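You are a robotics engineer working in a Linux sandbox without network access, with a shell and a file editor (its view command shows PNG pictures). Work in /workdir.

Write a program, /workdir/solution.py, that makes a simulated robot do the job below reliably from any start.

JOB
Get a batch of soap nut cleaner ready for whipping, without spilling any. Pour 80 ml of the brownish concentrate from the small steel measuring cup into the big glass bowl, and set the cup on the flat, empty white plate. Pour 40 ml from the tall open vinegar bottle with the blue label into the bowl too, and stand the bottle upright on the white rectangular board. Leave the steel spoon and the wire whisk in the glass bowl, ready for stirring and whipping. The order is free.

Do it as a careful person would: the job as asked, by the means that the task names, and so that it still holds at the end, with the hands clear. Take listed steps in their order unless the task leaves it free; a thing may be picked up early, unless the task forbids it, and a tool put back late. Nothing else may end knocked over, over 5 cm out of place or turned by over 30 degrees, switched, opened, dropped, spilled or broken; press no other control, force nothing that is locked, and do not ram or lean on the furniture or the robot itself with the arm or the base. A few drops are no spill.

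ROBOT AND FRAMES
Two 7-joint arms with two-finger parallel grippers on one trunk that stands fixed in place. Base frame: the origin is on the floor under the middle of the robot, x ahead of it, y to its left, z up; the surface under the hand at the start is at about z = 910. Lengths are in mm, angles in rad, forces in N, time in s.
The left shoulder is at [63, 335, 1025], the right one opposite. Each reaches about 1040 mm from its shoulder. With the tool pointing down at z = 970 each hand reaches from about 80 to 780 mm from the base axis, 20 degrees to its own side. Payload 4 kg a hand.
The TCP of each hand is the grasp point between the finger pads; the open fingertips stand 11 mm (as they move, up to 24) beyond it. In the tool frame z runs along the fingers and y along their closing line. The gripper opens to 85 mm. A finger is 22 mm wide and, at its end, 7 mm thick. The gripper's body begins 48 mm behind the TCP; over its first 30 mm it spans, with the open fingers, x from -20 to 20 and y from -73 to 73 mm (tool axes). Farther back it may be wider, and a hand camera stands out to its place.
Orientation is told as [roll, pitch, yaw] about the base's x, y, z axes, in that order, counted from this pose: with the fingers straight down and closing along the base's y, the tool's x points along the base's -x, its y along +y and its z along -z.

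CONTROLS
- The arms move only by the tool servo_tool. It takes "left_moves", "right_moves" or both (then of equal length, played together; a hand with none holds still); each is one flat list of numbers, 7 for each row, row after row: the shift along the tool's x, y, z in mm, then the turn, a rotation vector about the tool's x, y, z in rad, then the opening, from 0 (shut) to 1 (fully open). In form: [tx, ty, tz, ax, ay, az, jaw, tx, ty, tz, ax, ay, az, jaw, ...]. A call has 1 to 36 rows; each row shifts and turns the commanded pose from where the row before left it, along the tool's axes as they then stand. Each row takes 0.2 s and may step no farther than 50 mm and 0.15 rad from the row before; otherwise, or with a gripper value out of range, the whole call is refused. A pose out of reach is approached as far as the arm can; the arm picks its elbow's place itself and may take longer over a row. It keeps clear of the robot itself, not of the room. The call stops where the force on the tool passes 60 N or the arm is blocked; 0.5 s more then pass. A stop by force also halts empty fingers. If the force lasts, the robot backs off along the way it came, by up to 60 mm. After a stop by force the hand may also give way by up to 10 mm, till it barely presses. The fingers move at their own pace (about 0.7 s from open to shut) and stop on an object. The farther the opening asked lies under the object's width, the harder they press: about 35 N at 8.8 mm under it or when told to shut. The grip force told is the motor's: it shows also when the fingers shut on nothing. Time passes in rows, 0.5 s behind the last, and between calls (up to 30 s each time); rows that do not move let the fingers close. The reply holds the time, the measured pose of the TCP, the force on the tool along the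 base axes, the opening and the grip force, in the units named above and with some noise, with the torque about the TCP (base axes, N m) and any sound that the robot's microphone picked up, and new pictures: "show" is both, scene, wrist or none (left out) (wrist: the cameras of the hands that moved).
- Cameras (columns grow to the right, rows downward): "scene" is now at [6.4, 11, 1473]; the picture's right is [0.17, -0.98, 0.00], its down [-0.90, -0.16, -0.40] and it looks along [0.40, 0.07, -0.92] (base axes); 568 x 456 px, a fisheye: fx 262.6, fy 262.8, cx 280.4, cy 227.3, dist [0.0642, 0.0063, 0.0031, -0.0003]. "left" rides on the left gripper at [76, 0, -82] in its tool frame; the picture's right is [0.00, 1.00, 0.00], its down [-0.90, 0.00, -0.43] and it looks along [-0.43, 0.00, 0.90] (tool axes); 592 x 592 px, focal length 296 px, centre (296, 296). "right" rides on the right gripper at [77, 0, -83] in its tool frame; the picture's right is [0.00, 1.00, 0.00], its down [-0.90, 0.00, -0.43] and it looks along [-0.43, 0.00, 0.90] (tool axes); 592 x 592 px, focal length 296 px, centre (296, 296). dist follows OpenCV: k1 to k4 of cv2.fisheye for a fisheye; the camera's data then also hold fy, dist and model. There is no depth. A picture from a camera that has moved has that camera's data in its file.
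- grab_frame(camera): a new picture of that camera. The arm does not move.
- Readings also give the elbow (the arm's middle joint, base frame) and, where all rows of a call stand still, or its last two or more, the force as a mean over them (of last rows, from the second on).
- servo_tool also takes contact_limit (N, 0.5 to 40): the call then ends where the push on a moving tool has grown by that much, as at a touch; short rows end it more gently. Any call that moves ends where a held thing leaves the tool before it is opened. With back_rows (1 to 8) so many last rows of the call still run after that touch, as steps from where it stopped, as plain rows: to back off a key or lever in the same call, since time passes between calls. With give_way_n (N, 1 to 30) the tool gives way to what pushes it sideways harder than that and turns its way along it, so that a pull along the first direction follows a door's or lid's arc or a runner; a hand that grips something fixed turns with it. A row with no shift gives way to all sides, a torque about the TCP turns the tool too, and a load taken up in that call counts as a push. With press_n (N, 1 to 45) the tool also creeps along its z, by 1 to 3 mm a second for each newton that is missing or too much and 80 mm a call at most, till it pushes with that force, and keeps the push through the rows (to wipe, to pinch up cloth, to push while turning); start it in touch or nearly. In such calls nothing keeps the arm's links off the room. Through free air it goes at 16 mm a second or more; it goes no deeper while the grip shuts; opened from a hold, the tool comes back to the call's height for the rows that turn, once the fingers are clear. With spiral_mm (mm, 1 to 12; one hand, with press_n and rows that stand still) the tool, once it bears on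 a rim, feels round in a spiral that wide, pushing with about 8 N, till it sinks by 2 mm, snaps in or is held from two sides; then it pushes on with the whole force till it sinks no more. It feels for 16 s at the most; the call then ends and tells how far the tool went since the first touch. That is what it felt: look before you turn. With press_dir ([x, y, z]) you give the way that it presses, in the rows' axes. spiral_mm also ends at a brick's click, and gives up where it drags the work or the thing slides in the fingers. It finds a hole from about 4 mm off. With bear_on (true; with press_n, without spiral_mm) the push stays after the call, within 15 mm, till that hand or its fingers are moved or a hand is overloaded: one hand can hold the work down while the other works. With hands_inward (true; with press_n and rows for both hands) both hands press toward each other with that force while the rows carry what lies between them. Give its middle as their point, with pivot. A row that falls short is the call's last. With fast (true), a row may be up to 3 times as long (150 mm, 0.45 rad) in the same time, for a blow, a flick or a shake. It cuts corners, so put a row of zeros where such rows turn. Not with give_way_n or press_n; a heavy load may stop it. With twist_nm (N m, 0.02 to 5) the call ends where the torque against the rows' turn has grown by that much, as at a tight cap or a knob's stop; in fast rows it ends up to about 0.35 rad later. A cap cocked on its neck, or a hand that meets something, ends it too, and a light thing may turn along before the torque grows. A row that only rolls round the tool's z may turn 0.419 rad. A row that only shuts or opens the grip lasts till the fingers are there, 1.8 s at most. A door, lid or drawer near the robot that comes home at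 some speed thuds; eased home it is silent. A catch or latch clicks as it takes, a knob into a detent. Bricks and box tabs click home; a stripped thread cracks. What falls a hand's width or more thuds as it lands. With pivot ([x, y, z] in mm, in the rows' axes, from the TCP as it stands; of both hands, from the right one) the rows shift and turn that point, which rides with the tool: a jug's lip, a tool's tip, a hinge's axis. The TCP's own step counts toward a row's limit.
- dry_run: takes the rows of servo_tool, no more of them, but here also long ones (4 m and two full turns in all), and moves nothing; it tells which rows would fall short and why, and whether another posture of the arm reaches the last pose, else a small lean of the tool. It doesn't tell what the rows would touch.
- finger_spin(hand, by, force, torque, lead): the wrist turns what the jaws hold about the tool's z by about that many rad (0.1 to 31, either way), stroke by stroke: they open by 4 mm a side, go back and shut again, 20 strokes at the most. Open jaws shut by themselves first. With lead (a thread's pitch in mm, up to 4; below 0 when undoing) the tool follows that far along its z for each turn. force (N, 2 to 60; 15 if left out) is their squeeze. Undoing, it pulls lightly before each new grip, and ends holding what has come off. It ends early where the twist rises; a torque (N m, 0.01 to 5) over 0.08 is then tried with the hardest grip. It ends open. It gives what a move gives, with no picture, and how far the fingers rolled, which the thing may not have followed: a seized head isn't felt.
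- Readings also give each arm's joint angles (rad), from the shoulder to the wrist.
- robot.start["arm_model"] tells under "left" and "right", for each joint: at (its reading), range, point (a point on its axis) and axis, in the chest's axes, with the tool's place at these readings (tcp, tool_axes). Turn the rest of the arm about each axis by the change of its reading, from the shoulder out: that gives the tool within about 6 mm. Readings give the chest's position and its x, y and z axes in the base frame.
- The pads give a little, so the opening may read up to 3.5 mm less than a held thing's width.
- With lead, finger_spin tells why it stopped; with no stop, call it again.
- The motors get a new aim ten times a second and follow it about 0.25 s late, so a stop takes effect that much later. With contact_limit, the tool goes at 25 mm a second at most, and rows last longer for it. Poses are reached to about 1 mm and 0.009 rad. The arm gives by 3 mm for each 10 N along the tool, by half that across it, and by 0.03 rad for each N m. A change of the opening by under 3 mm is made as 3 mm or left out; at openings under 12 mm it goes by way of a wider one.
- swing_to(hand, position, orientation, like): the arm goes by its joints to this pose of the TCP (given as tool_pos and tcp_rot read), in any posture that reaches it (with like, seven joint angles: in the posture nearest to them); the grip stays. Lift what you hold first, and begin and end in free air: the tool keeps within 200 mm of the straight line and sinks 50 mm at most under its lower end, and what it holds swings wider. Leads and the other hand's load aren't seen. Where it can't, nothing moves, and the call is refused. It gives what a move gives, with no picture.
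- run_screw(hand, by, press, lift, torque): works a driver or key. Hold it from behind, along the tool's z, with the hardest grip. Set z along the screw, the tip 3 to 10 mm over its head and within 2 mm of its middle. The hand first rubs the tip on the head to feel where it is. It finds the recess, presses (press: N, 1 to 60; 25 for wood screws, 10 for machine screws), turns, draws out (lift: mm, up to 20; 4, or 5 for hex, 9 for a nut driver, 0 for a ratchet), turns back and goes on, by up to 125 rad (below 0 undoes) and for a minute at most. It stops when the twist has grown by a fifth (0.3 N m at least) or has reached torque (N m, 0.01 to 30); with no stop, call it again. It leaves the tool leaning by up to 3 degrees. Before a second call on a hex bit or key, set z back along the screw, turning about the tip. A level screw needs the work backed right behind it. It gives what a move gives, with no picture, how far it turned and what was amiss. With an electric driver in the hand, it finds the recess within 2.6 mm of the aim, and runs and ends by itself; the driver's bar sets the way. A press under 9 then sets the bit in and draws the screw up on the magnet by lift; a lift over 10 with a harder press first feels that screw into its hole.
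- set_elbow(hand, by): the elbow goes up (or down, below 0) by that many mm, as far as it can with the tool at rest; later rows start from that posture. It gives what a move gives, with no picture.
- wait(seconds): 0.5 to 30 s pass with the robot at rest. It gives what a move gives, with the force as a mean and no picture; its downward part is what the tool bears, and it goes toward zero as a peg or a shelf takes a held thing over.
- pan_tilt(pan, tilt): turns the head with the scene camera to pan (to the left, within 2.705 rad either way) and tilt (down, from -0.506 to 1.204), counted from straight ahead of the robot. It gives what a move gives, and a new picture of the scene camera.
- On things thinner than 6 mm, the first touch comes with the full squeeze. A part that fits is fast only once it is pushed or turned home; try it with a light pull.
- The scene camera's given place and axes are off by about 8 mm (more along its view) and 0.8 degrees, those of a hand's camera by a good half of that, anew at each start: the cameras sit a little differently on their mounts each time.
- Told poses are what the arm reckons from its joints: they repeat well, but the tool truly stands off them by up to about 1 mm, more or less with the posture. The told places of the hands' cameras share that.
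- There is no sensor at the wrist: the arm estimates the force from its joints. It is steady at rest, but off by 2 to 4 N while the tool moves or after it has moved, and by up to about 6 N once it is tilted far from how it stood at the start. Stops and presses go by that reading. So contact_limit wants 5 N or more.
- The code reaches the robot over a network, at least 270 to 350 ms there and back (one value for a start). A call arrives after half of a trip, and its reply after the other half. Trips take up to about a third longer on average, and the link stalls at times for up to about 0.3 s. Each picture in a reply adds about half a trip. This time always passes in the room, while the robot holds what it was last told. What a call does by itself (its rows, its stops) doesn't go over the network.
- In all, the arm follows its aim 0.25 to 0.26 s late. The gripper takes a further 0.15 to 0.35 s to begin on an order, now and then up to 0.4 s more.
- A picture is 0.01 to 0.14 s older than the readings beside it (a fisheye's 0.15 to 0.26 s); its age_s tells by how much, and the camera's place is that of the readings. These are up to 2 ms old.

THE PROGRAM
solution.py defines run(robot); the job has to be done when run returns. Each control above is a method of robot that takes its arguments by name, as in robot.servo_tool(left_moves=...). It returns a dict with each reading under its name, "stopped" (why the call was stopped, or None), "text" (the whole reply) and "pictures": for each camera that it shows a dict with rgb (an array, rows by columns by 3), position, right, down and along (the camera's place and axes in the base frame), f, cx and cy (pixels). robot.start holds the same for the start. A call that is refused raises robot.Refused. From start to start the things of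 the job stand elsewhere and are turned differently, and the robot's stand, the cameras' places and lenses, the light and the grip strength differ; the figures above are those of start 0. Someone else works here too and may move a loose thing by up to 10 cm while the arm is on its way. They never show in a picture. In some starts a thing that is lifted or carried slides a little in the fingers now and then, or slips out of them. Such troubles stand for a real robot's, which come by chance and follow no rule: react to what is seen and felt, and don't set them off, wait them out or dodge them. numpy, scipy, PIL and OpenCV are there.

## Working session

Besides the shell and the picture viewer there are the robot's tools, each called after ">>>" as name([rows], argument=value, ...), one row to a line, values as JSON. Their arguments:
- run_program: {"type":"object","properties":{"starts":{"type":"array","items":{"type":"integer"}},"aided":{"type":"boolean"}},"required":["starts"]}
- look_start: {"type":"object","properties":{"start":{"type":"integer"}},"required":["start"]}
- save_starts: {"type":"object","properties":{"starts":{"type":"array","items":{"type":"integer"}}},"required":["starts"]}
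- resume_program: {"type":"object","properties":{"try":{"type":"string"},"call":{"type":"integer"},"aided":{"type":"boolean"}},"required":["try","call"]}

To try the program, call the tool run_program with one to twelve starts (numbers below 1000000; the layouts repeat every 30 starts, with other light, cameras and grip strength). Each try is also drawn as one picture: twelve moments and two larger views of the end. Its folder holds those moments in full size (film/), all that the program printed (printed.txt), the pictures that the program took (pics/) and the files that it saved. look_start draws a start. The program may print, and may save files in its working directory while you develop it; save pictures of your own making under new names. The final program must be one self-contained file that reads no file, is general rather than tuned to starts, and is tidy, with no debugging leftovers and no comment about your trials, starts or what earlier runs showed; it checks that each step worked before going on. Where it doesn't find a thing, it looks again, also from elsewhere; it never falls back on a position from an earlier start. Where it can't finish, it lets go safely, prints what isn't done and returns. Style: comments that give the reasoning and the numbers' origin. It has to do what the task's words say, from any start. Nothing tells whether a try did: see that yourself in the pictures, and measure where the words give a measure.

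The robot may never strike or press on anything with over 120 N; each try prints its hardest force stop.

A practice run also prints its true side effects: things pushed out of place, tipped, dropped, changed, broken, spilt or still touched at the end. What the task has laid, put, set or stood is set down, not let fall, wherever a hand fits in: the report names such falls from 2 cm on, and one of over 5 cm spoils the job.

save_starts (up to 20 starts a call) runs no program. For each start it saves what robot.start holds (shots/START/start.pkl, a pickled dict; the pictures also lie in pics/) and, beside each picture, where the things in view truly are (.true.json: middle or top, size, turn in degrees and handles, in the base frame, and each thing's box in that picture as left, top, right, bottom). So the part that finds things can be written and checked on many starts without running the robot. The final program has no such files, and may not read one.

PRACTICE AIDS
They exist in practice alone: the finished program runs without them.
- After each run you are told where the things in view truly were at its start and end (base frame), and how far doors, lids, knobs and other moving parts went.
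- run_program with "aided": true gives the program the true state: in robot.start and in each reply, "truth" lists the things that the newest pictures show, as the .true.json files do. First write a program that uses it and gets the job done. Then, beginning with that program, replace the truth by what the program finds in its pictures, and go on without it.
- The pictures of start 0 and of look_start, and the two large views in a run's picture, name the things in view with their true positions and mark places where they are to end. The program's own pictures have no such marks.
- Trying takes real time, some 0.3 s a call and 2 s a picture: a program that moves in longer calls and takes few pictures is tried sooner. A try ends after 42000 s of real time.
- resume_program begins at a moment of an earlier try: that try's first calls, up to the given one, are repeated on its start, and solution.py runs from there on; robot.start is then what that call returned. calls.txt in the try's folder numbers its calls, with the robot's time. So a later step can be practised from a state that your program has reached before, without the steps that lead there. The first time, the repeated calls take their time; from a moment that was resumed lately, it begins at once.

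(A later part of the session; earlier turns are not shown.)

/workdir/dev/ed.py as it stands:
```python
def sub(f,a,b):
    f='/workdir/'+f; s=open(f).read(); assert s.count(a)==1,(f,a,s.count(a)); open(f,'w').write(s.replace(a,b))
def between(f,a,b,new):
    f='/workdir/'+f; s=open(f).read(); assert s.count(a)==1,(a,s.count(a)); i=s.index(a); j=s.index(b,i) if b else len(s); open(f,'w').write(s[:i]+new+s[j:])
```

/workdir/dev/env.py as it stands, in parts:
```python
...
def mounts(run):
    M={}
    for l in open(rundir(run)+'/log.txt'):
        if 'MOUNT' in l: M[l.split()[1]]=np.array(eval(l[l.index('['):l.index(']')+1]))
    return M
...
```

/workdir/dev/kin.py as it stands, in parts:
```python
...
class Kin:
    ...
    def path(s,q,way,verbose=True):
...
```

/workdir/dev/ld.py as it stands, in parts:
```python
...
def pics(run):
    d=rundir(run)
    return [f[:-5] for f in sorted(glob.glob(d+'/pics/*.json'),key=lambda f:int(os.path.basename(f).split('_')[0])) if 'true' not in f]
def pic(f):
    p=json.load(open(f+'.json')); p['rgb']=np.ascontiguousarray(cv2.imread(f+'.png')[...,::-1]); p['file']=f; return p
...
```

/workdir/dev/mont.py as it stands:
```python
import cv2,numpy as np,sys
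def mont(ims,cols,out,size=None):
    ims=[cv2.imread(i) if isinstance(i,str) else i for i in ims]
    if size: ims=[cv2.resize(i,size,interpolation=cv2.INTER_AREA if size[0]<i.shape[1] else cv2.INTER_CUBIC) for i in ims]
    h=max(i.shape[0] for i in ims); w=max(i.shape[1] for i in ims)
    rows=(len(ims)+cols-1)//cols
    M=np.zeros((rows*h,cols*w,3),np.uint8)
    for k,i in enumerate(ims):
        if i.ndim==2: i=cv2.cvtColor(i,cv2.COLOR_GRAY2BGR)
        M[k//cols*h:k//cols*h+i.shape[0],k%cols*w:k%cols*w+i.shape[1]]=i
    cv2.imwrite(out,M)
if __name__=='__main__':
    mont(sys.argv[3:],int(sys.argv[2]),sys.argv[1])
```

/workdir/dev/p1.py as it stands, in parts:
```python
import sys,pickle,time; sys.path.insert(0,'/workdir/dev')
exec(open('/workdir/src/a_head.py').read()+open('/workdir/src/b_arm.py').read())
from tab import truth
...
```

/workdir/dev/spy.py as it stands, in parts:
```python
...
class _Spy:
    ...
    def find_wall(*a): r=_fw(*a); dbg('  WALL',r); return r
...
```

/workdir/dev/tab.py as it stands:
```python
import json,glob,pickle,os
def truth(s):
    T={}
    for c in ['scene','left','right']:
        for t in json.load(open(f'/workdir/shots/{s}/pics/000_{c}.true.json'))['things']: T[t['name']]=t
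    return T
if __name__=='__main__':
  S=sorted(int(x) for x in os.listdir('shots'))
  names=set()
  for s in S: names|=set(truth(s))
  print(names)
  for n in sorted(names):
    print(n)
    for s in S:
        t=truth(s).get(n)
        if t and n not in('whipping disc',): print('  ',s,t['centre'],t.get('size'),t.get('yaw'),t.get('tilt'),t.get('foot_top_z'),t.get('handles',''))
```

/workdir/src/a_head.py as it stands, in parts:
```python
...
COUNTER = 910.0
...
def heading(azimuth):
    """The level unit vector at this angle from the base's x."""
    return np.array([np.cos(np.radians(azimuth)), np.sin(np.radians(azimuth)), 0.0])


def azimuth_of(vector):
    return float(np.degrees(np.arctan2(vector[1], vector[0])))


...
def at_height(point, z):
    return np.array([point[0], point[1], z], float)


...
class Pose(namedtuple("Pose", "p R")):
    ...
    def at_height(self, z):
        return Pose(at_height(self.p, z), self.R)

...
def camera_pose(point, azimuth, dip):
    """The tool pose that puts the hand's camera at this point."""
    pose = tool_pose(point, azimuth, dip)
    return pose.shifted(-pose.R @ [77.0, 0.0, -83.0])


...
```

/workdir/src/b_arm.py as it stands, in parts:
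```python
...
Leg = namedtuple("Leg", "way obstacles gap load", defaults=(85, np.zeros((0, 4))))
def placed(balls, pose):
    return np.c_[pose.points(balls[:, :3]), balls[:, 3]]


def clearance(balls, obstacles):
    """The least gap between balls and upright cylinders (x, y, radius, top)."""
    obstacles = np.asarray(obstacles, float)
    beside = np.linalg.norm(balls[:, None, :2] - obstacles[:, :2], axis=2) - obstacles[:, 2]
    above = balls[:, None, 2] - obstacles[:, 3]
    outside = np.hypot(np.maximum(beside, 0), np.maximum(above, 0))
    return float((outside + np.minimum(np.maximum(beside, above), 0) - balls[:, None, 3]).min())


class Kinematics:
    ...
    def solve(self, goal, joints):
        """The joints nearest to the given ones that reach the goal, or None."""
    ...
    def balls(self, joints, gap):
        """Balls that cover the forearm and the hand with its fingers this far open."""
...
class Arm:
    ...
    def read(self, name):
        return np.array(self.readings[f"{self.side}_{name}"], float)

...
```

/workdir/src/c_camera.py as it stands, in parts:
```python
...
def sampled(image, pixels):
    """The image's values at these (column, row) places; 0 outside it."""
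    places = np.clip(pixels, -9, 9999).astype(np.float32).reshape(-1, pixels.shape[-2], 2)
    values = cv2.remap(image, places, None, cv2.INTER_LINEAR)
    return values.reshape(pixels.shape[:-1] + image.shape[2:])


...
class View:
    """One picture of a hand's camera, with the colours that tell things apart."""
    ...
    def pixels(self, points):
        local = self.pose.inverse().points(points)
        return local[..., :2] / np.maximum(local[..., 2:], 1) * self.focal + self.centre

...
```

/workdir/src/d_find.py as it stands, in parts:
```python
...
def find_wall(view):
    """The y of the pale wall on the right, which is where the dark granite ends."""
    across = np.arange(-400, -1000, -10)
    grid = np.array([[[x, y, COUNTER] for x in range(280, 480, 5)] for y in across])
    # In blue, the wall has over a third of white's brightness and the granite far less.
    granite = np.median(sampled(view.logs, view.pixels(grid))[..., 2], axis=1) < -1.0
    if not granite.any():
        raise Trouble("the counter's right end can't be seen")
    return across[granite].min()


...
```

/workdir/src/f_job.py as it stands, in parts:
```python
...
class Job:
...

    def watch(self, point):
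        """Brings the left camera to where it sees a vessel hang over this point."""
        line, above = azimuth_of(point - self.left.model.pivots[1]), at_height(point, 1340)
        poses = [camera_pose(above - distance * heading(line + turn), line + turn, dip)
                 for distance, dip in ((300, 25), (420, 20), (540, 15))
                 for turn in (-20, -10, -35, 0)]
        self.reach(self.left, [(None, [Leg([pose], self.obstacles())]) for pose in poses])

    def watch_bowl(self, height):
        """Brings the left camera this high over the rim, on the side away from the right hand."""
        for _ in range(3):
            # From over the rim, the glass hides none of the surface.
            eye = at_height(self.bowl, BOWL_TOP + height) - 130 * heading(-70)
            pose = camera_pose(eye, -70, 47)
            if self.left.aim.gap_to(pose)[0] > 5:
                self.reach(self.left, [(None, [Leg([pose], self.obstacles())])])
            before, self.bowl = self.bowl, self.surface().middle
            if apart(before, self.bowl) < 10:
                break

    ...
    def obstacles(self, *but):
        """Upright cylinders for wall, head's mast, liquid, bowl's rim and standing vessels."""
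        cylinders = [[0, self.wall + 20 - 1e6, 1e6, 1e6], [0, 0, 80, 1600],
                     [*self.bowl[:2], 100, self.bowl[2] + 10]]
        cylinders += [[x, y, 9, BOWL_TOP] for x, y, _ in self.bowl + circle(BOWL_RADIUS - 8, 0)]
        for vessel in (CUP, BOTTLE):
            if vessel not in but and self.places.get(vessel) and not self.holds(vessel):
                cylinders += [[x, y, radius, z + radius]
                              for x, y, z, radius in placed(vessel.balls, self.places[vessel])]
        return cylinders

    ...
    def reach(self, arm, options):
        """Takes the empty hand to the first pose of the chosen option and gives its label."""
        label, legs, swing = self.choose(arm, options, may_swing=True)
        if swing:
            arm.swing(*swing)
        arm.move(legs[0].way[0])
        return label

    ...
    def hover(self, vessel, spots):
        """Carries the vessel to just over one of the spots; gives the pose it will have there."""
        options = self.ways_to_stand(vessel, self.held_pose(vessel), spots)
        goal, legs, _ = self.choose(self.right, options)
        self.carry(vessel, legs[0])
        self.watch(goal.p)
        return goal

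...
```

```bash
cd /workdir && cat dev/ld.py dev/spy.py && sed -n 8,40p dev/env.py && ls -d runs/014* 2>/dev/null | head -3; ls
```

```text
import sys; sys.path.insert(0,'/workdir/dev')
import pickle,glob,cv2,numpy as np
from mont import mont
np.set_printoptions(suppress=True,linewidth=200,precision=2)
def L(run,i): return pickle.load(open(glob.glob(f'/workdir/runs/{run:03d}_*/s{i:02d}_*.pkl')[0],'rb'))
def bgr(p): return np.ascontiguousarray(p['rgb'][...,::-1])
def crop(p,u,v,w,h,k):
    im=bgr(p) if isinstance(p,dict) else p
    return cv2.resize(im[v:v+h,u:u+w],None,fx=k,fy=k,interpolation=cv2.INTER_CUBIC)
def plane(V,o,ex,ey,xr,yr,res,grid=10):
    """metric picture of the plane o+x ex+y ey, y upward"""
    X,Y=np.meshgrid(np.arange(xr[0],xr[1],res),np.arange(yr[1],yr[0],-res))
    uv=(V.px if hasattr(V,'px') else V.pixel)(np.asarray(o,float)+X[...,None]*np.asarray(ex,float)+Y[...,None]*np.asarray(ey,float)).astype(np.float32)
    im=cv2.remap(np.ascontiguousarray(np.asarray(V.rgb)[...,::-1]).astype(np.uint8),uv[...,0],uv[...,1],cv2.INTER_CUBIC)
    if grid:
      for x in range(int(np.ceil(xr[0]/grid))*grid,int(xr[1]),grid):
        for y in range(int(np.ceil(yr[0]/grid))*grid,int(yr[1]),grid): cv2.circle(im,(int((x-xr[0])/res),int((yr[1]-y)/res)),1,(0,255,0),-1)
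        if x%(2*grid)==0: cv2.putText(im,str(x),(int((x-xr[0])/res)-8,10),0,.35,(0,255,255))
      for y in range(int(np.ceil(yr[0]/grid/2))*grid*2,int(yr[1]),2*grid): cv2.putText(im,str(y),(0,int((yr[1]-y)/res)+3),0,.35,(0,200,255))
    return im
import json,os
def rundir(run): return glob.glob(f'/workdir/runs/{run:03d}_*')[0] if isinstance(run,int) else f'/workdir/runs/{run[0]:03d}_start{run[1]}'
def pics(run):
    d=rundir(run)
    return [f[:-5] for f in sorted(glob.glob(d+'/pics/*.json'),key=lambda f:int(os.path.basename(f).split('_')[0])) if 'true' not in f]
def pic(f):
    p=json.load(open(f+'.json')); p['rgb']=np.ascontiguousarray(cv2.imread(f+'.png')[...,::-1]); p['file']=f; return p
def tagged(run):
    d=rundir(run)
    tags=[l.split()[1:4] for l in open(d+'/printed.txt') if l.startswith('SNAP')]
    return [(t[0],t[1],float(t[2]),f) for t,f in zip(tags,pics(run)[3:])]


import time as _time, sys as _sys
_log=open('log.txt','w',buffering=1)
def dbg(*a): print(*a,file=_log)
_N={'cup':'measuring cup','bottle':'vinegar bottle','plate':'side plate','board':'white board','spoon':'spoon','whisk':'whisk'}
class _Spy:
    def __init__(s,robot):
        s._r=robot; s.start=robot.start; s.Refused=robot.Refused; s.T={}; s.n=0; s.t=0; s.t0=_time.time(); s.np=3; s._see(robot.start,'start')
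    def _see(s,rep,name):
        s.t=rep.get('t',s.t)
        for t in rep.get('truth') or []:
            if t['name'] not in('measuring cup','glass bowl','side plate','vinegar bottle','white board','spoon','whisk','lid'): continue
            o=s.T.get(t['name']); s.T[t['name']]=t
            if o is None or np.abs(np.r_[np.array(o['centre'])-t['centre'],o['yaw']-t['yaw'],o['tilt']-t['tilt']]).max()>0:
                dbg('  TRUE',s.n,t['name'],t['centre'],t['yaw'],t['tilt'],t.get('foot_top_z'))
    def __getattr__(s,name):
        f=getattr(s._r,name)
        def call(**kw):
            fr=_sys._getframe(1); st=[]
            while fr:
                if isinstance(fr.f_locals.get('self'),Job): st.append(fr.f_code.co_name)
                fr=fr.f_back
            try: rep=f(**kw)
            except s.Refused as e: dbg('REFUSED',name,st,e); raise
            s.n+=1
            h=kw.get('hand') or ('left' if 'left_moves' in kw else 'right')
            if 'camera' in kw: info=f"{kw['camera']} PIC {s.np}"; s.np+=1
            else: info=f"{h} {rep[h+'_tool_pos']} q{np.round(rep[h+'_joint angles'],1).tolist()} F{rep[h+'_contact_force']} gap {rep[h+'_finger_gap']} {'STOP '+rep['stopped'] if rep['stopped'] else ''} {[l for l in rep['text'].splitlines() if 'sound' in l or 'hear' in l] or ''}".replace(', ',' ')
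            dbg(f"CALL {s.n} t={rep.get('t',s.t)} real={_time.time()-s.t0:.0f} {'<'.join(st[:2])} {name} {info}")
            s._see(rep,name); return rep
        return call
_run=run
def run(robot):
    global climb,find_surface,print,hidden_area,find_wall
    np.set_printoptions(suppress=True,precision=2,linewidth=200)
    S=_Spy(robot); fits=[]; _climb=climb; _fs=find_surface
    def climb(*a): r=_climb(*a); fits.append(r); return r
    def wrap(name,Thing=Thing):
        f=getattr(Thing,name)
        def g(t,*a,**k):
            fits.clear(); r=f(t,*a,**k); fit,P=max(fits,key=lambda r:r[0]); T=S.T.get(_N[t.name]); e=''
            other=max([0]+[x[0] for x in fits if x[1].gap_to(P)[0]>25 or (x[1].gap_to(P)[1]>.3 and t not in(PLATE,BOARD))])
            if T:
                az=T['yaw']+{'cup':180,'board':90}.get(t.name,0); d=upright(at_height(T['centre'],910)+(43.5*heading(az) if t is CUP else 0),az).inverse().times(P); e='err %.1f %.1f %.1f'%(*d.p[:2],0 if t in(PLATE,BOTTLE) else azimuth_of(d.R[:,0]))
            dbg('  SEE',name,t.name,'ok' if r else 'NONE','fit %.2f other %.2f'%(fit,other),P.p.round(1),'%.1f'%azimuth_of(P.R[:,0]),e,'pic',S.np-1); return r
        setattr(Thing,name,g)
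    wrap('find'); wrap('confirm'); wrap('confirm',Bottle)
    def find_surface(v,*a):
        r=_fs(v,*a); dbg('  VOL',S.t,r and '%.1f r%.2f %s'%(r.volume,r.roughness,r.middle.round(1)),'tilt',np.round(_sys._getframe(3).f_locals.get('tilt',-1),1)); return r
    _ha,_fw,_gs,_cs,_bs=hidden_area,find_wall,Bottle.grip_seen,Cup.has_sunk,Bottle.has_sunk
    def hidden_area(*a): r=_ha(*a); dbg('  HIDDEN',round(r),'pic',S.np-1); return r
    def find_wall(*a): r=_fw(*a); dbg('  WALL',r); return r
    def gs(v,t,g): r=_gs(BOTTLE,v,t,g); d=g.inverse().times(r); dbg('  GRIPSEEN',r is not g,'slide',(r.p-g.p).round(1),'pivot',np.degrees(rotvec_of(d.R)).round(1),'pic',S.np-1); return r
    def cs(a,b): fits.clear(); r=_cs(CUP,a,b); f=[x[0] for x in fits]; dbg('  SUNK cup',r,'%.3f %.3f'%(max(f[:5]),max(f[5:]))); return r
    def bs(a,b): r=_bs(BOTTLE,a,b); i=np.s_[:200,230:360]; dbg('  SUNK bottle',r,'%.3f %.3f'%(0,a.blue[i].mean())); return r
    Bottle.grip_seen,Cup.has_sunk,Bottle.has_sunk=staticmethod(gs),staticmethod(cs),staticmethod(bs)
    _learn=Camera.learn_from
    def learn(c,v): _learn(c,v); dbg('  MOUNT',c.side,c.mount.tolist(),[len(p[1]) for p in c.pairs])
    Camera.learn_from=learn
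    _rate,_ch=Kinematics.rate,Job.choose; rates=[]
    def rate(*a): r=_rate(*a); rates.append(r); return r
    def ch(j,arm,*a,**k):
        rates.clear()
        try: return _ch(j,arm,*a,**k)
        finally:
            if len(rates)>1 or rates[0]<1: dbg('  CHOOSE',_sys._getframe(1).f_code.co_name,arm.joints.tolist(),len(rates),'best %.2f'%max(rates),np.round(rates[:14],2).tolist())
    Kinematics.rate,Job.choose=rate,ch
    _ti=Trouble.__init__
    def ti(s,*a): dbg('TROUBLE',*a); _ti(s,*a)
    Trouble.__init__=ti
    _run(S)
    fs=[(k,'start',0,f'{rundir((7,s))}/pics/000_{k}') for k in cams]+[t for t in tagged((7,s)) if t[0]!='scene']
    cf=f'/workdir/v/mount7_{s}.pkl'; have=cache and os.path.exists(cf)
    for k,tag,t,f in fs:
        v=View(pic(f),cams[k].mount); v.file=f; v.side=k; D.setdefault(tag,[]).append(v)
        if not have and tag in('start','survey','cup','bottle','spoon','whisk'):
            t0=time.time(); cams[k].learn_from(v); print(s,k,tag,cams[k].mount[:3],np.degrees(cams[k].mount[3:]),[len(p[1]) for p in cams[k].pairs],'%.1fs'%(time.time()-t0))
    if have:
        for k,m in pickle.load(open(cf,'rb')).items(): cams[k].mount[:]=m
    else: pickle.dump({k:c.mount for k,c in cams.items()},open(cf,'wb'))
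    return D
def mounts(run):
    M={}
    for l in open(rundir(run)+'/log.txt'):
        if 'MOUNT' in l: M[l.split()[1]]=np.array(eval(l[l.index('['):l.index(']')+1]))
    return M
def views(run,pat):
    """views whose log line matches the pattern"""
    M=mounts(run); P=pics(run); out=[]
    for l in open(rundir(run)+'/log.txt'):
        m=re.search(r'grab_frame (\w+) PIC (\d+)',l)
        if m and re.search(pat,l):
            v=View(pic(P[int(m.group(2))]),M[m.group(1)]); v.file=P[int(m.group(2))]+'.png'; v.call=int(l.split()[1]); out.append(v)
    return out
runs/014_start100
runs/014_start101
runs/014_start102
dev
pics
runs
shots
solution.py
src
start0
v
```

```bash
cd /workdir && cat src/c_camera.py
```

```text
# ---------------------------------------------------------------- the cameras

def sampled(image, pixels):
    """The image's values at these (column, row) places; 0 outside it."""
    places = np.clip(pixels, -9, 9999).astype(np.float32).reshape(-1, pixels.shape[-2], 2)
    values = cv2.remap(image, places, None, cv2.INTER_LINEAR)
    return values.reshape(pixels.shape[:-1] + image.shape[2:])


def slopes_of(image, blur):
    smooth = cv2.GaussianBlur(image, (0, 0), blur)
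    return [cv2.Sobel(smooth, -1, *order, scale=1 / 8) for order in ((1, 0), (0, 1))]


def edge_field(logs, granite):
    """Four numbers a pixel that tell how it would suit an outline.

    Steel may be lighter or darker than its ground, so the first two give only
    the edge's direction, as a vector at twice its angle; a slope of 2 % a pixel
    makes it half as long as a sharp edge does.  The other two point toward the
    granite and reach a length of 1 at a clean border.
    """
    across, down = slopes_of(logs, 0.8)
    xx, yy, xy = ((a * b).mean(axis=2) for a, b in ((across, across), (down, down), (across, down)))
    strength = xx + yy + 0.02 ** 2
    return np.dstack([(xx - yy) / strength, 2 * xy / strength]
                     + [4 * slope for slope in slopes_of(granite, 1.2)])


def edge_weights(normals):
    """What to multiply an edge field by for an outline with these outward normals."""
    x, y = np.moveaxis(normals / (np.linalg.norm(normals, axis=-1, keepdims=True) + 1e-9), -1, 0)
    return np.stack([0.7 * (x * x - y * y), 1.4 * x * y, 0.3 * x, 0.3 * y], axis=-1)


class View:
    """One picture of a hand's camera, with the colours that tell things apart."""

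    def __init__(self, picture, mount):
        self.mount = mount  # shared with the camera, so later calibration counts here too
        self.told = Pose(np.array(picture["position"], float),
                         np.column_stack([picture[axis] for axis in ("right", "down", "along")]))
        self.focal = picture["f"]
        self.centre = np.array([picture["cx"], picture["cy"]]) - 0.5  # told from the pixel's corner
        self.rgb = np.asarray(picture["rgb"], np.uint8)
        # Logarithms make exposure and colour cast mere offsets.  The brightest
        # twentieth of a picture is white: board, plate, paper or a highlight.
        logs = np.log(self.rgb.astype(np.float32) + 10)
        self.logs = logs - np.median(logs[logs[..., 2] >= np.percentile(logs[..., 2], 95)], axis=0)
        red, green, blue = cv2.split(cv2.GaussianBlur(self.logs, (0, 0), 0.8))
        # Each limit lies between grey and the colour of the liquid, the granite or the label.
        self.tan = np.float32((green - blue > 0.17) & (green - blue > red - green) & (red > green))
        self.granite = np.clip((red - green - 0.04) / 0.16, 0, 1) * (1 - self.tan)
        self.blue = np.clip((blue - red - 0.12) / 0.4, 0, 1)
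        self.edges = edge_field(self.logs, self.granite)
        # Open fingers hide the lower corners, and the palm what is left of the last rows.
        self.clear = np.ones_like(red)
        self.clear[345:, :190] = self.clear[345:, -190:] = self.clear[495:] = 0

    @property
    def pose(self):
        return self.told.times(Pose(self.mount[:3], rotation(self.mount[3:])))

    def pixels(self, points):
        local = self.pose.inverse().points(points)
        return local[..., :2] / np.maximum(local[..., 2:], 1) * self.focal + self.centre

    def on_plane(self, pixels, z):
        """Where the rays through these pixels meet the level plane at z."""
        pose, slopes = self.pose, (np.asarray(pixels, float) - self.centre) / self.focal
        rays = slopes @ pose.R[:, :2].T + pose.R[:, 2]
        return pose.p + rays * (z - pose.p[2]) / np.minimum(rays[..., 2:], -0.01)

    def shows(self, points):
        return sampled(self.clear, self.pixels(points))

    def map(self, corner, size, z):
        """The edge field of a level square at 1 mm a pixel, and where it is shown."""
        seen = self.pose.inverse()
        lens = np.c_[self.focal * np.eye(3, 2), [*self.centre, 1]]
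        warp = lens @ np.c_[seen.R[:, :2], seen.points(at_height(corner, z))]
        flags = cv2.INTER_LINEAR | cv2.WARP_INVERSE_MAP
        logs, granite, clear = (cv2.warpPerspective(image, warp, (size, size), flags=flags)
                                for image in (self.logs, self.granite, self.clear))
        cells = np.arange(size)
        ahead = np.add.outer(warp[2, 1] * cells, warp[2, 0] * cells) > -warp[2, 2]
        shown = cv2.erode(clear, np.ones((7, 7))) * ahead
        return np.dstack([edge_field(logs, granite) * shown[..., None], shown])


class Camera:
    """A hand's camera that works out how it sits on its mount.

    Its told place is off by up to 12 mm.  The speckles of the granite counter,
    matched between pictures, coincide only under the right correction.
    """

    def __init__(self, robot, side):
        self.robot, self.side = robot, side
        self.mount = np.zeros(6)
        self.frames, self.pairs = [], []

    def look(self):
        return View(self.robot.grab_frame(camera=self.side)["pictures"][self.side], self.mount)

    def learn_from(self, view):
        counter = cv2.erode(np.uint8(cv2.blur(view.granite, (7, 7)) > 0.3), np.ones((11, 11)))
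        spots, marks = cv2.SIFT_create(1500, contrastThreshold=0.012).detectAndCompute(
            view.rgb[..., 0], counter)
        if len(spots) < 30:
            return
        pixels = np.array([spot.pt for spot in spots]) - 0.25  # SIFT's doubling shifts them
        for other, other_pixels, other_marks in self.frames:
            # The mount's error parts a speckle's two places on the counter by under 35 mm.
            near = cdist(view.on_plane(pixels, COUNTER), other.on_plane(other_pixels, COUNTER)) < 35
            found = cv2.BFMatcher().knnMatch(marks, other_marks, 2, np.uint8(near))
            sure = [two[0] for two in found
                    if len(two) == 2 and two[0].distance < 0.65 * two[1].distance]
            if len(sure) > 15:
                self.pairs.append((view, pixels[[match.queryIdx for match in sure]],
                                   other, other_pixels[[match.trainIdx for match in sure]]))
        self.frames = self.frames[:5] + [(view, pixels, marks)]
        spread = np.array([5, 5, 5, 0.008, 0.008, 0.008])  # the mount's usual error, mm and rad

        def misfit(mount):
            self.mount[:] = mount
            gaps = [(b.pixels(a.on_plane(in_a, COUNTER)) - in_b).ravel() / 0.4
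                    for a, in_a, b, in_b in self.pairs]
            # True matches agree within 0.4 px; arcsinh mutes the false ones.
            return np.concatenate([mount / spread, *map(np.arcsinh, gaps)])

        self.mount[:] = least_squares(misfit, self.mount.copy(), x_scale=spread).x
```

```bash
cd /workdir && cat > dev/w2.py <<'E'
exec(open('dev/env.py').read())
for run in [(14,s) for s in range(100,112)]+[(15,s) for s in (110,104,101,109)]:
    try:
        M=mounts(run); P=pics(run); v=View(pic(P[3]),M['right'])
    except Exception as e: print(run,e); continue
    across=np.arange(-400,-1000,-2)
    grid=np.array([[[x,y,COUNTER] for x in range(280,480,5)] for y in across])
    m=np.median(sampled(v.logs,v.pixels(grid))[...,2],axis=1)
    g=m<-1.0
    t=truth(run[1]%30)['glass bowl']['centre'][1]-860
    print(run,find_wall(v)-t,across[g].min()-t,t)
E
python dev/w2.py; grep -l "" runs/014_start100/*.txt
```

```text
(14, 100) [Errno 2] No such file or directory: '/workdir/runs/014_start100/log.txt'
(14, 101) [Errno 2] No such file or directory: '/workdir/runs/014_start101/log.txt'
(14, 102) [Errno 2] No such file or directory: '/workdir/runs/014_start102/log.txt'
(14, 103) [Errno 2] No such file or directory: '/workdir/runs/014_start103/log.txt'
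(14, 104) [Errno 2] No such file or directory: '/workdir/runs/014_start104/log.txt'
(14, 105) [Errno 2] No such file or directory: '/workdir/runs/014_start105/log.txt'
(14, 106) [Errno 2] No such file or directory: '/workdir/runs/014_start106/log.txt'
(14, 107) [Errno 2] No such file or directory: '/workdir/runs/014_start107/log.txt'
(14, 108) [Errno 2] No such file or directory: '/workdir/runs/014_start108/log.txt'
(14, 109) [Errno 2] No such file or directory: '/workdir/runs/014_start109/log.txt'
(14, 110) [Errno 2] No such file or directory: '/workdir/runs/014_start110/log.txt'
(14, 111) [Errno 2] No such file or directory: '/workdir/runs/014_start111/log.txt'
(15, 110) 10.0 2.0 -810.0
(15, 104) 10.0 2.0 -710.0
(15, 101) 10.0 2.0 -760.0
(15, 109) 0.0 0.0 -710.0
runs/014_start100/calls.txt
runs/014_start100/printed.txt
```

```bash
cd /workdir && python - <<'E'
import sys; sys.path.insert(0,'dev')
from ed import *
sub('src/d_find.py','np.arange(-400, -1000, -10)','np.arange(-400, -1000, -2)')
between('src/f_job.py','    def watch(self, point):','    def watch_bowl(self, height):','''    def watch(self, point, retreat):
        """Brings the left camera to where it sees a vessel hang over this point.

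        It leaves the room free that the right arm needs to back off to the retreat.
        """
        line, above = azimuth_of(point - self.left.model.pivots[1]), at_height(point, 1340)
        poses = [camera_pose(above - distance * heading(line + turn), line + turn, dip)
                 for distance, dip in ((300, 25), (420, 20), (540, 15))
                 for turn in (-20, -10, -35, 0)]
        obstacles, joints = self.obstacles(), self.right.model.solve(retreat, self.right.joints)
        if joints is not None:
            obstacles += cylinders_under(self.right.model.balls(joints, 85))
        self.reach(self.left, [(None, [Leg([pose], obstacles)]) for pose in poses])

''')
sub('src/f_job.py','''                cylinders += [[x, y, radius, z + radius]
                              for x, y, z, radius in placed(vessel.balls, self.places[vessel])]
''','''                cylinders += cylinders_under(placed(vessel.balls, self.places[vessel]))
''')
sub('src/f_job.py','        self.watch(goal.p)\n','        self.watch(goal.p, legs[-1].way[-1])\n')
sub('src/b_arm.py','''def clearance(balls, obstacles):
    """The least gap between balls and upright cylinders (x, y, radius, top)."""
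''','''def cylinders_under(balls):
    """Obstacles are upright cylinders (x, y, radius, top); these reach up round the balls."""
    return [[x, y, radius, z + radius] for x, y, z, radius in balls]


def clearance(balls, obstacles):
    """The least gap between balls and obstacles."""
''')
E
sed -i 's/\$1 >/$1 >/' dev/allfake.sh; bash dev/allfake.sh 2; echo; export OMP_NUM_THREADS=1; timeout 200 python dev/fake.py "[2,14,26,19]" 10 | cut -c1-220;  grep -n '.\{101,\}' src/*.py
```

```text
1 0 t=248 wall61r arm36r BIGSWINGr c@50 b@65
1 1 t=250 wall38r arm36r BIGSWINGr hover-cup:1.00#2(0s) c@40 take-bottle:0.78#31(1s) hover-bottle:1.00#3(0s) b@80
1 2 t=251 wall37r arm28r BIGSWINGr BIGSWINGl take-cup:0.99#2(0s) pour-cup:0.59#10(0s) hover-cup:1.00#4(0s) c@30 hover-bottle:1.00#2(0s) b@50
1 3 t=254 wall82r arm36r BIGSWINGr hover-cup:0.66#3(0s) c@60 hover-bottle:1.00#2(0s) b@50 lean-whisk:0.68#5(0s) BIGSWINGl
1 4 t=251 wall39r arm36r BIGSWINGr c@50 b@65
1 5 t=245 wall62r arm36r BIGSWINGr BIGSWINGl hover-cup:0.77#5(0s) c@70 b@65
1 6 t=249 wall49r arm36r BIGSWINGr hover-cup:0.99#3(0s) c@60 b@65 take-spoon:1.00#5(1s) lean-spoon:1.00#5(0s)
1 7 t=246 wall39r arm36r BIGSWINGr c@50 b@65
1 8 t=249 wall39r arm36r BIGSWINGr c@50 b@65 take-spoon:0.95#2(0s) lean-spoon:0.95#2(0s)
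1 9 t=254 wall65r arm36r BIGSWINGr hover-cup:1.00#4(0s) c@30 b@65 take-spoon:0.94#2(0s) lean-spoon:1.00#2(0s)
1 10 t=248 wall50r arm28r BIGSWINGr BIGSWINGl take-cup:0.99#2(0s) pour-cup:0.59#10(0s) c@50 b@65 take-spoon:0.72#9(0s) lean-spoon:0.72#3(0s)
1 11 t=255 wall36r arm36r BIGSWINGr c@50 hover-bottle:1.00#2(0s) b@50 take-spoon:1.00#5(0s) lean-spoon:1.00#5(0s)
1 12 t=249 wall40r arm36r BIGSWINGr c@50 b@65 take-spoon:0.96#2(0s) lean-spoon:0.96#2(0s)
1 13 t=248 wall38r arm36r BIGSWINGr hover-cup:0.99#4(0s) c@30 b@65 take-spoon:1.00#5(0s) lean-spoon:1.00#5(0s)
1 14 t=252 wall38r arm36r BIGSWINGr c@50 hover-bottle:1.00#3(0s) b@80 take-spoon:0.72#2(0s) lean-spoon:1.00#2(0s)
1 15 t=254 wall54r arm36r BIGSWINGr hover-cup:1.00#3(0s) c@60 take-bottle:0.78#11(0s) b@65
1 16 t=244 wall44r arm36r BIGSWINGr BIGSWINGl c@50 take-bottle:0.78#11(0s) b@65
1 17 t=252 wall61r arm36r BIGSWINGr BIGSWINGl hover-cup:1.00#3(0s) c@60 b@65 take-spoon:0.69#2(0s) lean-spoon:0.85#2(0s)
1 18 t=250 wall75s arm36r BIGSWINGr BIGSWINGl hover-cup:1.00#4(0s) c@30 take-bottle:0.78#11(0s) b@65
1 19 t=250 wall26r arm36r BIGSWINGr BIGSWINGl hover-cup:0.28#66(1s) c@60 take-bottle:0.76#31(1s) hover-bottle:1.00#3(0s) b@80
1 20 t=249 wall72r arm36r BIGSWINGr c@50 hover-bottle:1.00#3(0s) b@80
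1 21 t=250 wall40r arm36r BIGSWINGr hover-cup:1.00#4(0s) c@30 b@65
1 22 t=247 wall53r arm36r BIGSWINGr c@50 b@65 take-spoon:0.88#5(0s) lean-spoon:0.88#5(0s)
1 23 t=247 wall56r arm36r BIGSWINGr hover-cup:1.00#2(0s) c@40 b@65
1 24 t=250 wall63r arm36r BIGSWINGr BIGSWINGl hover-cup:0.99#4(0s) c@30 b@65 take-spoon:1.00#5(0s) lean-spoon:1.00#5(0s)
1 25 t=248 wall77r arm36r BIGSWINGr c@50 take-bottle:0.78#11(0s) b@65
1 26 t=252 wall36r arm36r BIGSWINGr hover-cup:0.95#3(0s) c@60 hover-bottle:1.00#2(0s) b@50 take-spoon:0.93#2(0s) lean-spoon:1.00#2(0s)
1 27 t=255 wall68r arm36r BIGSWINGr BIGSWINGl hover-cup:1.00#2(0s) c@40 b@65 take-spoon:1.00#6(0s) lean-spoon:1.00#6(0s)
1 28 t=253 wall59r arm28r BIGSWINGr BIGSWINGl take-cup:0.99#2(0s) pour-cup:0.59#10(0s) hover-cup:0.99#4(0s) c@30 hover-bottle:1.00#2(0s) b@50 take-spoon:0.66#2(0s) lean-spoon:0.74#2(0s)
1 29 t=252 wall60r arm36r BIGSWINGr c@50 hover-bottle:1.00#3(0s) b@80 take-spoon:0.97#2(0s) lean-spoon:1.00#2(0s)

2 t=252 wall60r arm28r BIGSWINGr BIGSWINGl take-cup:0.99#2(0s) pour-cup:0.59#10(0s) hover-cup:1.00#22(0s) watch:1.00#7(0s) c@-80 BIGSWINGr hover-bottle:1.00#2(0s) b@50
14 t=254 wall39r arm36r BIGSWINGr hover-cup:1.00#11(0s) watch:1.00#7(0s) c@-80 BIGSWINGr hover-bottle:0.69#3(0s) b@80 take-spoon:0.72#2(0s) lean-spoon:1.00#2(0s)
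26 t=255 wall61r arm36r BIGSWINGr hover-cup:1.00#22(0s) watch:1.00#7(0s) c@-80 BIGSWINGr hover-bottle:1.00#2(0s) b@50 take-spoon:0.93#2(0s) lean-spoon:1.00#2(0s)
19 t=250 wall58r arm36r BIGSWINGr BIGSWINGl hover-cup:0.17#66(1s) c@50 take-bottle:0.76#31(1s) hover-bottle:1.00#3(0s) b@80
```

```bash
cd /workdir && cat src/*.py > solution.py && cp solution.py dev/sol_017.py && python -c "import ast;ast.parse(open('solution.py').read())" && python -m pyflakes solution.py 2>&1 | head; df -h /workdir | tail -1; wc -l solution.py
```

```text
python3.13: No module named pyflakes
/dev/vda        252G  5.8G   76G   8% /
1482 solution.py
```

>>> run_program(starts=[139,112,113,114,115,116])

```text
start 139: the program ran to its end; ended at 556 s after 360 calls; force stops 0; side effects: none; picture: runs/017_start139/film.png
truly, at the start (base frame, mm): measuring cup middle [300.0, -92.0, 936.0], turned -90.0 degrees; glass bowl middle [585.0, 150.0, 970.0], turned -90.0 degrees; side plate middle [261.0, -343.0, 920.0], turned 94.0 degrees; vinegar bottle middle [203.0, -23.0, 1026.0], turned 20.0 degrees; white board middle [585.0, 150.0, 914.0], turned -88.0 degrees; spoon middle [305.0, 324.0, 919.0], turned 90.0 degrees; whisk middle [230.0, 330.0, 937.0], turned -90.0 degrees; whipping disc middle [447.0, -93.0, 942.0], turned to -0.0 degrees (shut 0.0, open 360.0); blender foot middle [524.0, -93.0, 941.0], turned -90.0 degrees; lid middle [370.0, 500.0, 919.0], turned -90.0 degrees
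truly, at the end (base frame, mm): measuring cup middle [241.0, -380.0, 942.0], turned -119.0 degrees; glass bowl middle [585.0, 150.0, 970.0], turned -90.0 degrees; side plate middle [261.0, -343.0, 920.0], turned 94.0 degrees; vinegar bottle middle [480.0, 6.0, 1034.0], turned -22.0 degrees; white board middle [585.0, 150.0, 914.0], turned -88.0 degrees; spoon middle [612.0, 174.0, 977.0], turned 177.0 degrees; whisk middle [586.0, 201.0, 1010.0], turned -111.0 degrees; lid middle [370.0, 500.0, 919.0], turned -90.0 degrees; soap nut middle [491.0, -365.0, 923.0], turned -90.0 degrees; soap nut middle [501.0, -391.0, 922.0], turned -90.0 degrees; soap nut middle [503.0, -352.0, 923.0], turned -90.0 degrees; soap nut middle [511.0, -373.0, 923.0], turned -90.0 degrees; soap nut middle [526.0, -398.0, 922.0], turned -90.0 degrees; soap nut middle [525.0, -350.0, 923.0], turned -90.0 degrees; kitchen scale tare button middle [450.0, -629.0, 929.0], slid to -0.0 (shut 0.0, open 2.0); soap nut dish middle [530.0, -360.0, 925.0], turned -90.0 degrees
truly, parts that move: whipping disc turns from 0 (shut) to 360 (open) degrees: -0 at the start, -0 to -0 on the way, -0 at the end; kitchen scale tare button slides from 0 (shut) to 2 (open) mm: -0 at the start, -0 to -0 on the way, -0 at the end; top drawer slides from 0 (shut) to 635 (open) mm: 0 at the start, 0 to 0 on the way, 0 at the end; blender high speed button slides from 0 (shut) to 3 (open) mm: -0 at the start, -0 to -0 on the way, -0 at the end; blender low speed button slides from 0 (shut) to 3 (open) mm: -0 at the start, -0 to -0 on the way, -0 at the end; spray bottle trigger turns from 0 (shut) to 20 (open) degrees: -0 at the start, -0 to -0 on the way, -0 at the end; second drawer slides from 0 (shut) to 635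 (open) mm: 0 at the start, 0 to 0 on the way, 0 at the end
Poured 80 ml from the cup.
Poured 39 ml from the bottle.

start 112: the program ran to its end; ended at 587 s after 364 calls; force stops 0; side effects: none; picture: runs/017_start112/film.png
truly, at the start (base frame, mm): measuring cup middle [400.0, -142.0, 936.0], turned -90.0 degrees; glass bowl middle [685.0, 100.0, 970.0], turned -90.0 degrees; side plate middle [353.0, -399.0, 920.0], turned 0.0 degrees; vinegar bottle middle [418.0, 113.0, 1026.0], turned 146.0 degrees; white board middle [685.0, 100.0, 914.0], turned -88.0 degrees; spoon middle [461.0, 272.0, 919.0], turned -71.0 degrees; whisk middle [330.0, 280.0, 937.0], turned -90.0 degrees; whipping disc middle [547.0, -143.0, 942.0], turned to -0.0 degrees (shut 0.0, open 360.0); blender foot middle [624.0, -143.0, 941.0], turned -90.0 degrees; lid middle [470.0, 450.0, 919.0], turned -90.0 degrees
truly, at the end (base frame, mm): measuring cup middle [329.0, -421.0, 942.0], turned -130.0 degrees; glass bowl middle [685.0, 100.0, 970.0], turned -90.0 degrees; side plate middle [353.0, -399.0, 920.0], turned 0.0 degrees; vinegar bottle middle [581.0, -42.0, 1034.0], turned 134.0 degrees; white board middle [685.0, 100.0, 914.0], turned -88.0 degrees; spoon middle [705.0, 110.0, 971.0], turned -149.0 degrees; whisk middle [688.0, 147.0, 1012.0], turned -117.0 degrees; lid middle [470.0, 450.0, 919.0], turned -90.0 degrees; soap nut middle [591.0, -415.0, 923.0], turned -90.0 degrees; soap nut middle [601.0, -441.0, 922.0], turned -90.0 degrees; soap nut middle [603.0, -402.0, 923.0], turned -90.0 degrees
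truly, parts that move: whipping disc turns from 0 (shut) to 360 (open) degrees: -0 at the start, -0 to -0 on the way, -0 at the end; top drawer slides from 0 (shut) to 635 (open) mm: 0 at the start, 0 to 0 on the way, 0 at the end; blender high speed button slides from 0 (shut) to 3 (open) mm: -0 at the start, -0 to -0 on the way, -0 at the end; blender low speed button slides from 0 (shut) to 3 (open) mm: -0 at the start, -0 to -0 on the way, -0 at the end; kitchen scale tare button slides from 0 (shut) to 2 (open) mm: -0 at the start, -0 to -0 on the way, -0 at the end; spray bottle trigger turns from 0 (shut) to 20 (open) degrees: -0 at the start, -0 to -0 on the way, -0 at the end; second drawer slides from 0 (shut) to 635 (open) mm: 0 at the start, 0 to 0 on the way, 0 at the end
Poured 80 ml from the cup.
Poured 42 ml from the bottle.

start 113: the program ran to its end; ended at 506 s after 335 calls; force stops 0; side effects: none; picture: runs/017_start113/film.png
truly, at the start (base frame, mm): measuring cup middle [350.0, -142.0, 936.0], turned -90.0 degrees; glass bowl middle [635.0, 100.0, 970.0], turned -90.0 degrees; side plate middle [319.0, -437.0, 920.0], turned 128.0 degrees; vinegar bottle middle [415.0, 112.0, 1026.0], turned -12.0 degrees; white board middle [635.0, 100.0, 914.0], turned -88.0 degrees; spoon middle [413.0, 266.0, 919.0], turned -117.0 degrees; whisk middle [280.0, 280.0, 937.0], turned -90.0 degrees; whipping disc middle [497.0, -143.0, 942.0], turned to -0.0 degrees (shut 0.0, open 360.0); blender foot middle [574.0, -143.0, 941.0], turned -90.0 degrees; lid middle [420.0, 450.0, 919.0], turned -90.0 degrees
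truly, at the end (base frame, mm): measuring cup middle [290.0, -465.0, 942.0], turned -139.0 degrees; glass bowl middle [635.0, 100.0, 970.0], turned -90.0 degrees; side plate middle [319.0, -437.0, 920.0], turned 128.0 degrees; vinegar bottle middle [531.0, -39.0, 1034.0], turned -28.0 degrees; white board middle [635.0, 100.0, 914.0], turned -88.0 degrees; spoon middle [666.0, 128.0, 978.0], turned 174.0 degrees; whisk middle [644.0, 145.0, 1009.0], turned -109.0 degrees; lid middle [420.0, 450.0, 919.0], turned -90.0 degrees; soap nut middle [541.0, -415.0, 923.0], turned -90.0 degrees; soap nut middle [551.0, -441.0, 922.0], turned -90.0 degrees; soap nut middle [553.0, -402.0, 923.0], turned -90.0 degrees; soap nut middle [561.0, -423.0, 923.0], turned -90.0 degrees; soap nut middle [575.0, -400.0, 923.0], turned -90.0 degrees; soap nut middle [576.0, -448.0, 922.0], turned -90.0 degrees; soap nut dish middle [580.0, -410.0, 925.0], turned -90.0 degrees; soap nut middle [586.0, -413.0, 923.0], turned -90.0 degrees
truly, parts that move: whipping disc turns from 0 (shut) to 360 (open) degrees: -0 at the start, -0 to -0 on the way, -0 at the end; top drawer slides from 0 (shut) to 635 (open) mm: 0 at the start, 0 to 0 on the way, 0 at the end; blender high speed button slides from 0 (shut) to 3 (open) mm: -0 at the start, -0 to -0 on the way, -0 at the end; blender low speed button slides from 0 (shut) to 3 (open) mm: -0 at the start, -0 to -0 on the way, -0 at the end; kitchen scale tare button slides from 0 (shut) to 2 (open) mm: -0 at the start, -0 to -0 on the way, -0 at the end; spray bottle trigger turns from 0 (shut) to 20 (open) degrees: -0 at the start, -0 to -0 on the way, -0 at the end; second drawer slides from 0 (shut) to 635 (open) mm: 0 at the start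, 0 to 0 on the way, 0 at the end
Poured 79 ml from the cup.
Poured 40 ml from the bottle.

start 114: the program ran to its end; ended at 564 s after 359 calls; force stops 0; side effects: none; picture: runs/017_start114/film.png
truly, at the start (base frame, mm): measuring cup middle [400.0, -142.0, 936.0], turned -90.0 degrees; glass bowl middle [685.0, 100.0, 970.0], turned -90.0 degrees; side plate middle [372.0, -477.0, 920.0], turned 58.0 degrees; vinegar bottle middle [434.0, 72.0, 1026.0], turned -71.0 degrees; white board middle [685.0, 100.0, 914.0], turned -88.0 degrees; spoon middle [474.0, 275.0, 919.0], turned 93.0 degrees; whisk middle [330.0, 280.0, 937.0], turned -90.0 degrees; whipping disc middle [547.0, -143.0, 942.0], turned to -0.0 degrees (shut 0.0, open 360.0); blender foot middle [624.0, -143.0, 941.0], turned -90.0 degrees; lid middle [470.0, 450.0, 919.0], turned -90.0 degrees
truly, at the end (base frame, mm): measuring cup middle [338.0, -499.0, 942.0], turned -150.0 degrees; glass bowl middle [685.0, 100.0, 970.0], turned -90.0 degrees; side plate middle [372.0, -477.0, 920.0], turned 58.0 degrees; vinegar bottle middle [580.0, -38.0, 1034.0], turned -86.0 degrees; white board middle [685.0, 100.0, 914.0], turned -88.0 degrees; spoon middle [703.0, 115.0, 972.0], turned -154.0 degrees; whisk middle [687.0, 147.0, 1012.0], turned -117.0 degrees; lid middle [470.0, 450.0, 919.0], turned -90.0 degrees; soap nut middle [591.0, -415.0, 923.0], turned -90.0 degrees; soap nut middle [601.0, -441.0, 922.0], turned -90.0 degrees; soap nut middle [603.0, -402.0, 923.0], turned -90.0 degrees
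truly, parts that move: whipping disc turns from 0 (shut) to 360 (open) degrees: -0 at the start, -0 to -0 on the way, -0 at the end; top drawer slides from 0 (shut) to 635 (open) mm: 0 at the start, 0 to 0 on the way, 0 at the end; blender high speed button slides from 0 (shut) to 3 (open) mm: -0 at the start, -0 to -0 on the way, -0 at the end; blender low speed button slides from 0 (shut) to 3 (open) mm: -0 at the start, -0 to -0 on the way, -0 at the end; kitchen scale tare button slides from 0 (shut) to 2 (open) mm: -0 at the start, -0 to -0 on the way, -0 at the end; spray bottle trigger turns from 0 (shut) to 20 (open) degrees: -0 at the start, -0 to -0 on the way, -0 at the end; second drawer slides from 0 (shut) to 635 (open) mm: 0 at the start, 0 to 0 on the way, 0 at the end
Poured 79 ml from the cup.
Poured 39 ml from the bottle.

start 115: the program ran to its end; ended at 515 s after 329 calls; force stops 0; side effects: none; picture: runs/017_start115/film.png
truly, at the start (base frame, mm): measuring cup middle [350.0, -142.0, 936.0], turned -90.0 degrees; glass bowl middle [635.0, 100.0, 970.0], turned -90.0 degrees; side plate middle [355.0, -375.0, 920.0], turned -100.0 degrees; vinegar bottle middle [285.0, 12.0, 1026.0], turned 38.0 degrees; white board middle [635.0, 100.0, 914.0], turned -88.0 degrees; spoon middle [380.0, 313.0, 919.0], turned -84.0 degrees; whisk middle [277.0, 225.0, 937.0], turned -102.0 degrees; whipping disc middle [497.0, -143.0, 942.0], turned to -0.0 degrees (shut 0.0, open 360.0); blender foot middle [574.0, -143.0, 941.0], turned -90.0 degrees; lid middle [420.0, 450.0, 919.0], turned -90.0 degrees
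truly, at the end (base frame, mm): measuring cup middle [334.0, -402.0, 942.0], turned -131.0 degrees; glass bowl middle [635.0, 100.0, 970.0], turned -90.0 degrees; side plate middle [355.0, -375.0, 920.0], turned -100.0 degrees; vinegar bottle middle [536.0, -33.0, 1034.0], turned -2.0 degrees; white board middle [635.0, 100.0, 914.0], turned -88.0 degrees; spoon middle [665.0, 127.0, 978.0], turned 175.0 degrees; whisk middle [639.0, 149.0, 1010.0], turned -112.0 degrees; lid middle [420.0, 450.0, 919.0], turned -90.0 degrees; soap nut middle [541.0, -415.0, 923.0], turned -90.0 degrees; soap nut middle [551.0, -441.0, 922.0], turned -90.0 degrees; soap nut middle [553.0, -402.0, 923.0], turned -90.0 degrees; soap nut middle [561.0, -423.0, 923.0], turned -90.0 degrees; soap nut middle [575.0, -400.0, 923.0], turned -90.0 degrees; soap nut middle [576.0, -448.0, 922.0], turned -90.0 degrees; soap nut dish middle [580.0, -410.0, 925.0], turned -90.0 degrees; soap nut middle [586.0, -413.0, 923.0], turned -90.0 degrees
truly, parts that move: whipping disc turns from 0 (shut) to 360 (open) degrees: -0 at the start, -0 to -0 on the way, -0 at the end; top drawer slides from 0 (shut) to 635 (open) mm: 0 at the start, 0 to 0 on the way, 0 at the end; blender high speed button slides from 0 (shut) to 3 (open) mm: -0 at the start, -0 to -0 on the way, -0 at the end; blender low speed button slides from 0 (shut) to 3 (open) mm: -0 at the start, -0 to -0 on the way, -0 at the end; spray bottle trigger turns from 0 (shut) to 20 (open) degrees: -0 at the start, -0 to -0 on the way, -0 at the end; second drawer slides from 0 (shut) to 635 (open) mm: 0 at the start, 0 to 0 on the way, 0 at the end
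Poured 79 ml from the cup.
Poured 39 ml from the bottle.

start 116: the program ran to its end; ended at 527 s after 339 calls; force stops 0; side effects: none; picture: runs/017_start116/film.png
truly, at the start (base frame, mm): measuring cup middle [350.0, -92.0, 936.0], turned -90.0 degrees; glass bowl middle [635.0, 150.0, 970.0], turned -90.0 degrees; side plate middle [325.0, -333.0, 920.0], turned 53.0 degrees; vinegar bottle middle [421.0, 219.0, 1026.0], turned 127.0 degrees; white board middle [635.0, 150.0, 914.0], turned -88.0 degrees; spoon middle [383.0, 340.0, 919.0], turned 0.0 degrees; whisk middle [280.0, 330.0, 937.0], turned -90.0 degrees; whipping disc middle [497.0, -93.0, 942.0], turned to -0.0 degrees (shut 0.0, open 360.0); blender foot middle [574.0, -93.0, 941.0], turned -90.0 degrees; lid middle [420.0, 500.0, 919.0], turned -90.0 degrees
truly, at the end (base frame, mm): measuring cup middle [307.0, -361.0, 942.0], turned -119.0 degrees; glass bowl middle [635.0, 150.0, 970.0], turned -90.0 degrees; side plate middle [325.0, -333.0, 920.0], turned 53.0 degrees; vinegar bottle middle [528.0, 4.0, 1034.0], turned 95.0 degrees; white board middle [635.0, 150.0, 914.0], turned -88.0 degrees; spoon middle [676.0, 150.0, 982.0], turned -179.0 degrees; whisk middle [642.0, 197.0, 1009.0], turned -112.0 degrees; lid middle [420.0, 500.0, 919.0], turned -90.0 degrees; soap nut middle [541.0, -365.0, 923.0], turned -90.0 degrees; soap nut middle [551.0, -391.0, 922.0], turned -90.0 degrees; soap nut middle [553.0, -352.0, 923.0], turned -90.0 degrees; soap nut middle [561.0, -373.0, 923.0], turned -90.0 degrees; kitchen scale tare button middle [500.0, -629.0, 929.0], slid to -0.0 (shut 0.0, open 2.0); soap nut middle [576.0, -398.0, 922.0],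 turned -90.0 degrees; soap nut middle [575.0, -350.0, 923.0], turned -90.0 degrees; soap nut dish middle [580.0, -360.0, 925.0], turned -90.0 degrees
truly, parts that move: whipping disc turns from 0 (shut) to 360 (open) degrees: -0 at the start, -0 to -0 on the way, -0 at the end; kitchen scale tare button slides from 0 (shut) to 2 (open) mm: -0 at the start, -0 to -0 on the way, -0 at the end; top drawer slides from 0 (shut) to 635 (open) mm: 0 at the start, 0 to 0 on the way, 0 at the end; blender high speed button slides from 0 (shut) to 3 (open) mm: -0 at the start, -0 to -0 on the way, -0 at the end; blender low speed button slides from 0 (shut) to 3 (open) mm: -0 at the start, -0 to -0 on the way, -0 at the end; spray bottle trigger turns from 0 (shut) to 20 (open) degrees: -0 at the start, -0 to -0 on the way, -0 at the end; second drawer slides from 0 (shut) to 635 (open) mm: 0 at the start, 0 to 0 on the way, 0 at the end
Poured 80 ml from the cup.
Poured 39 ml from the bottle.
```

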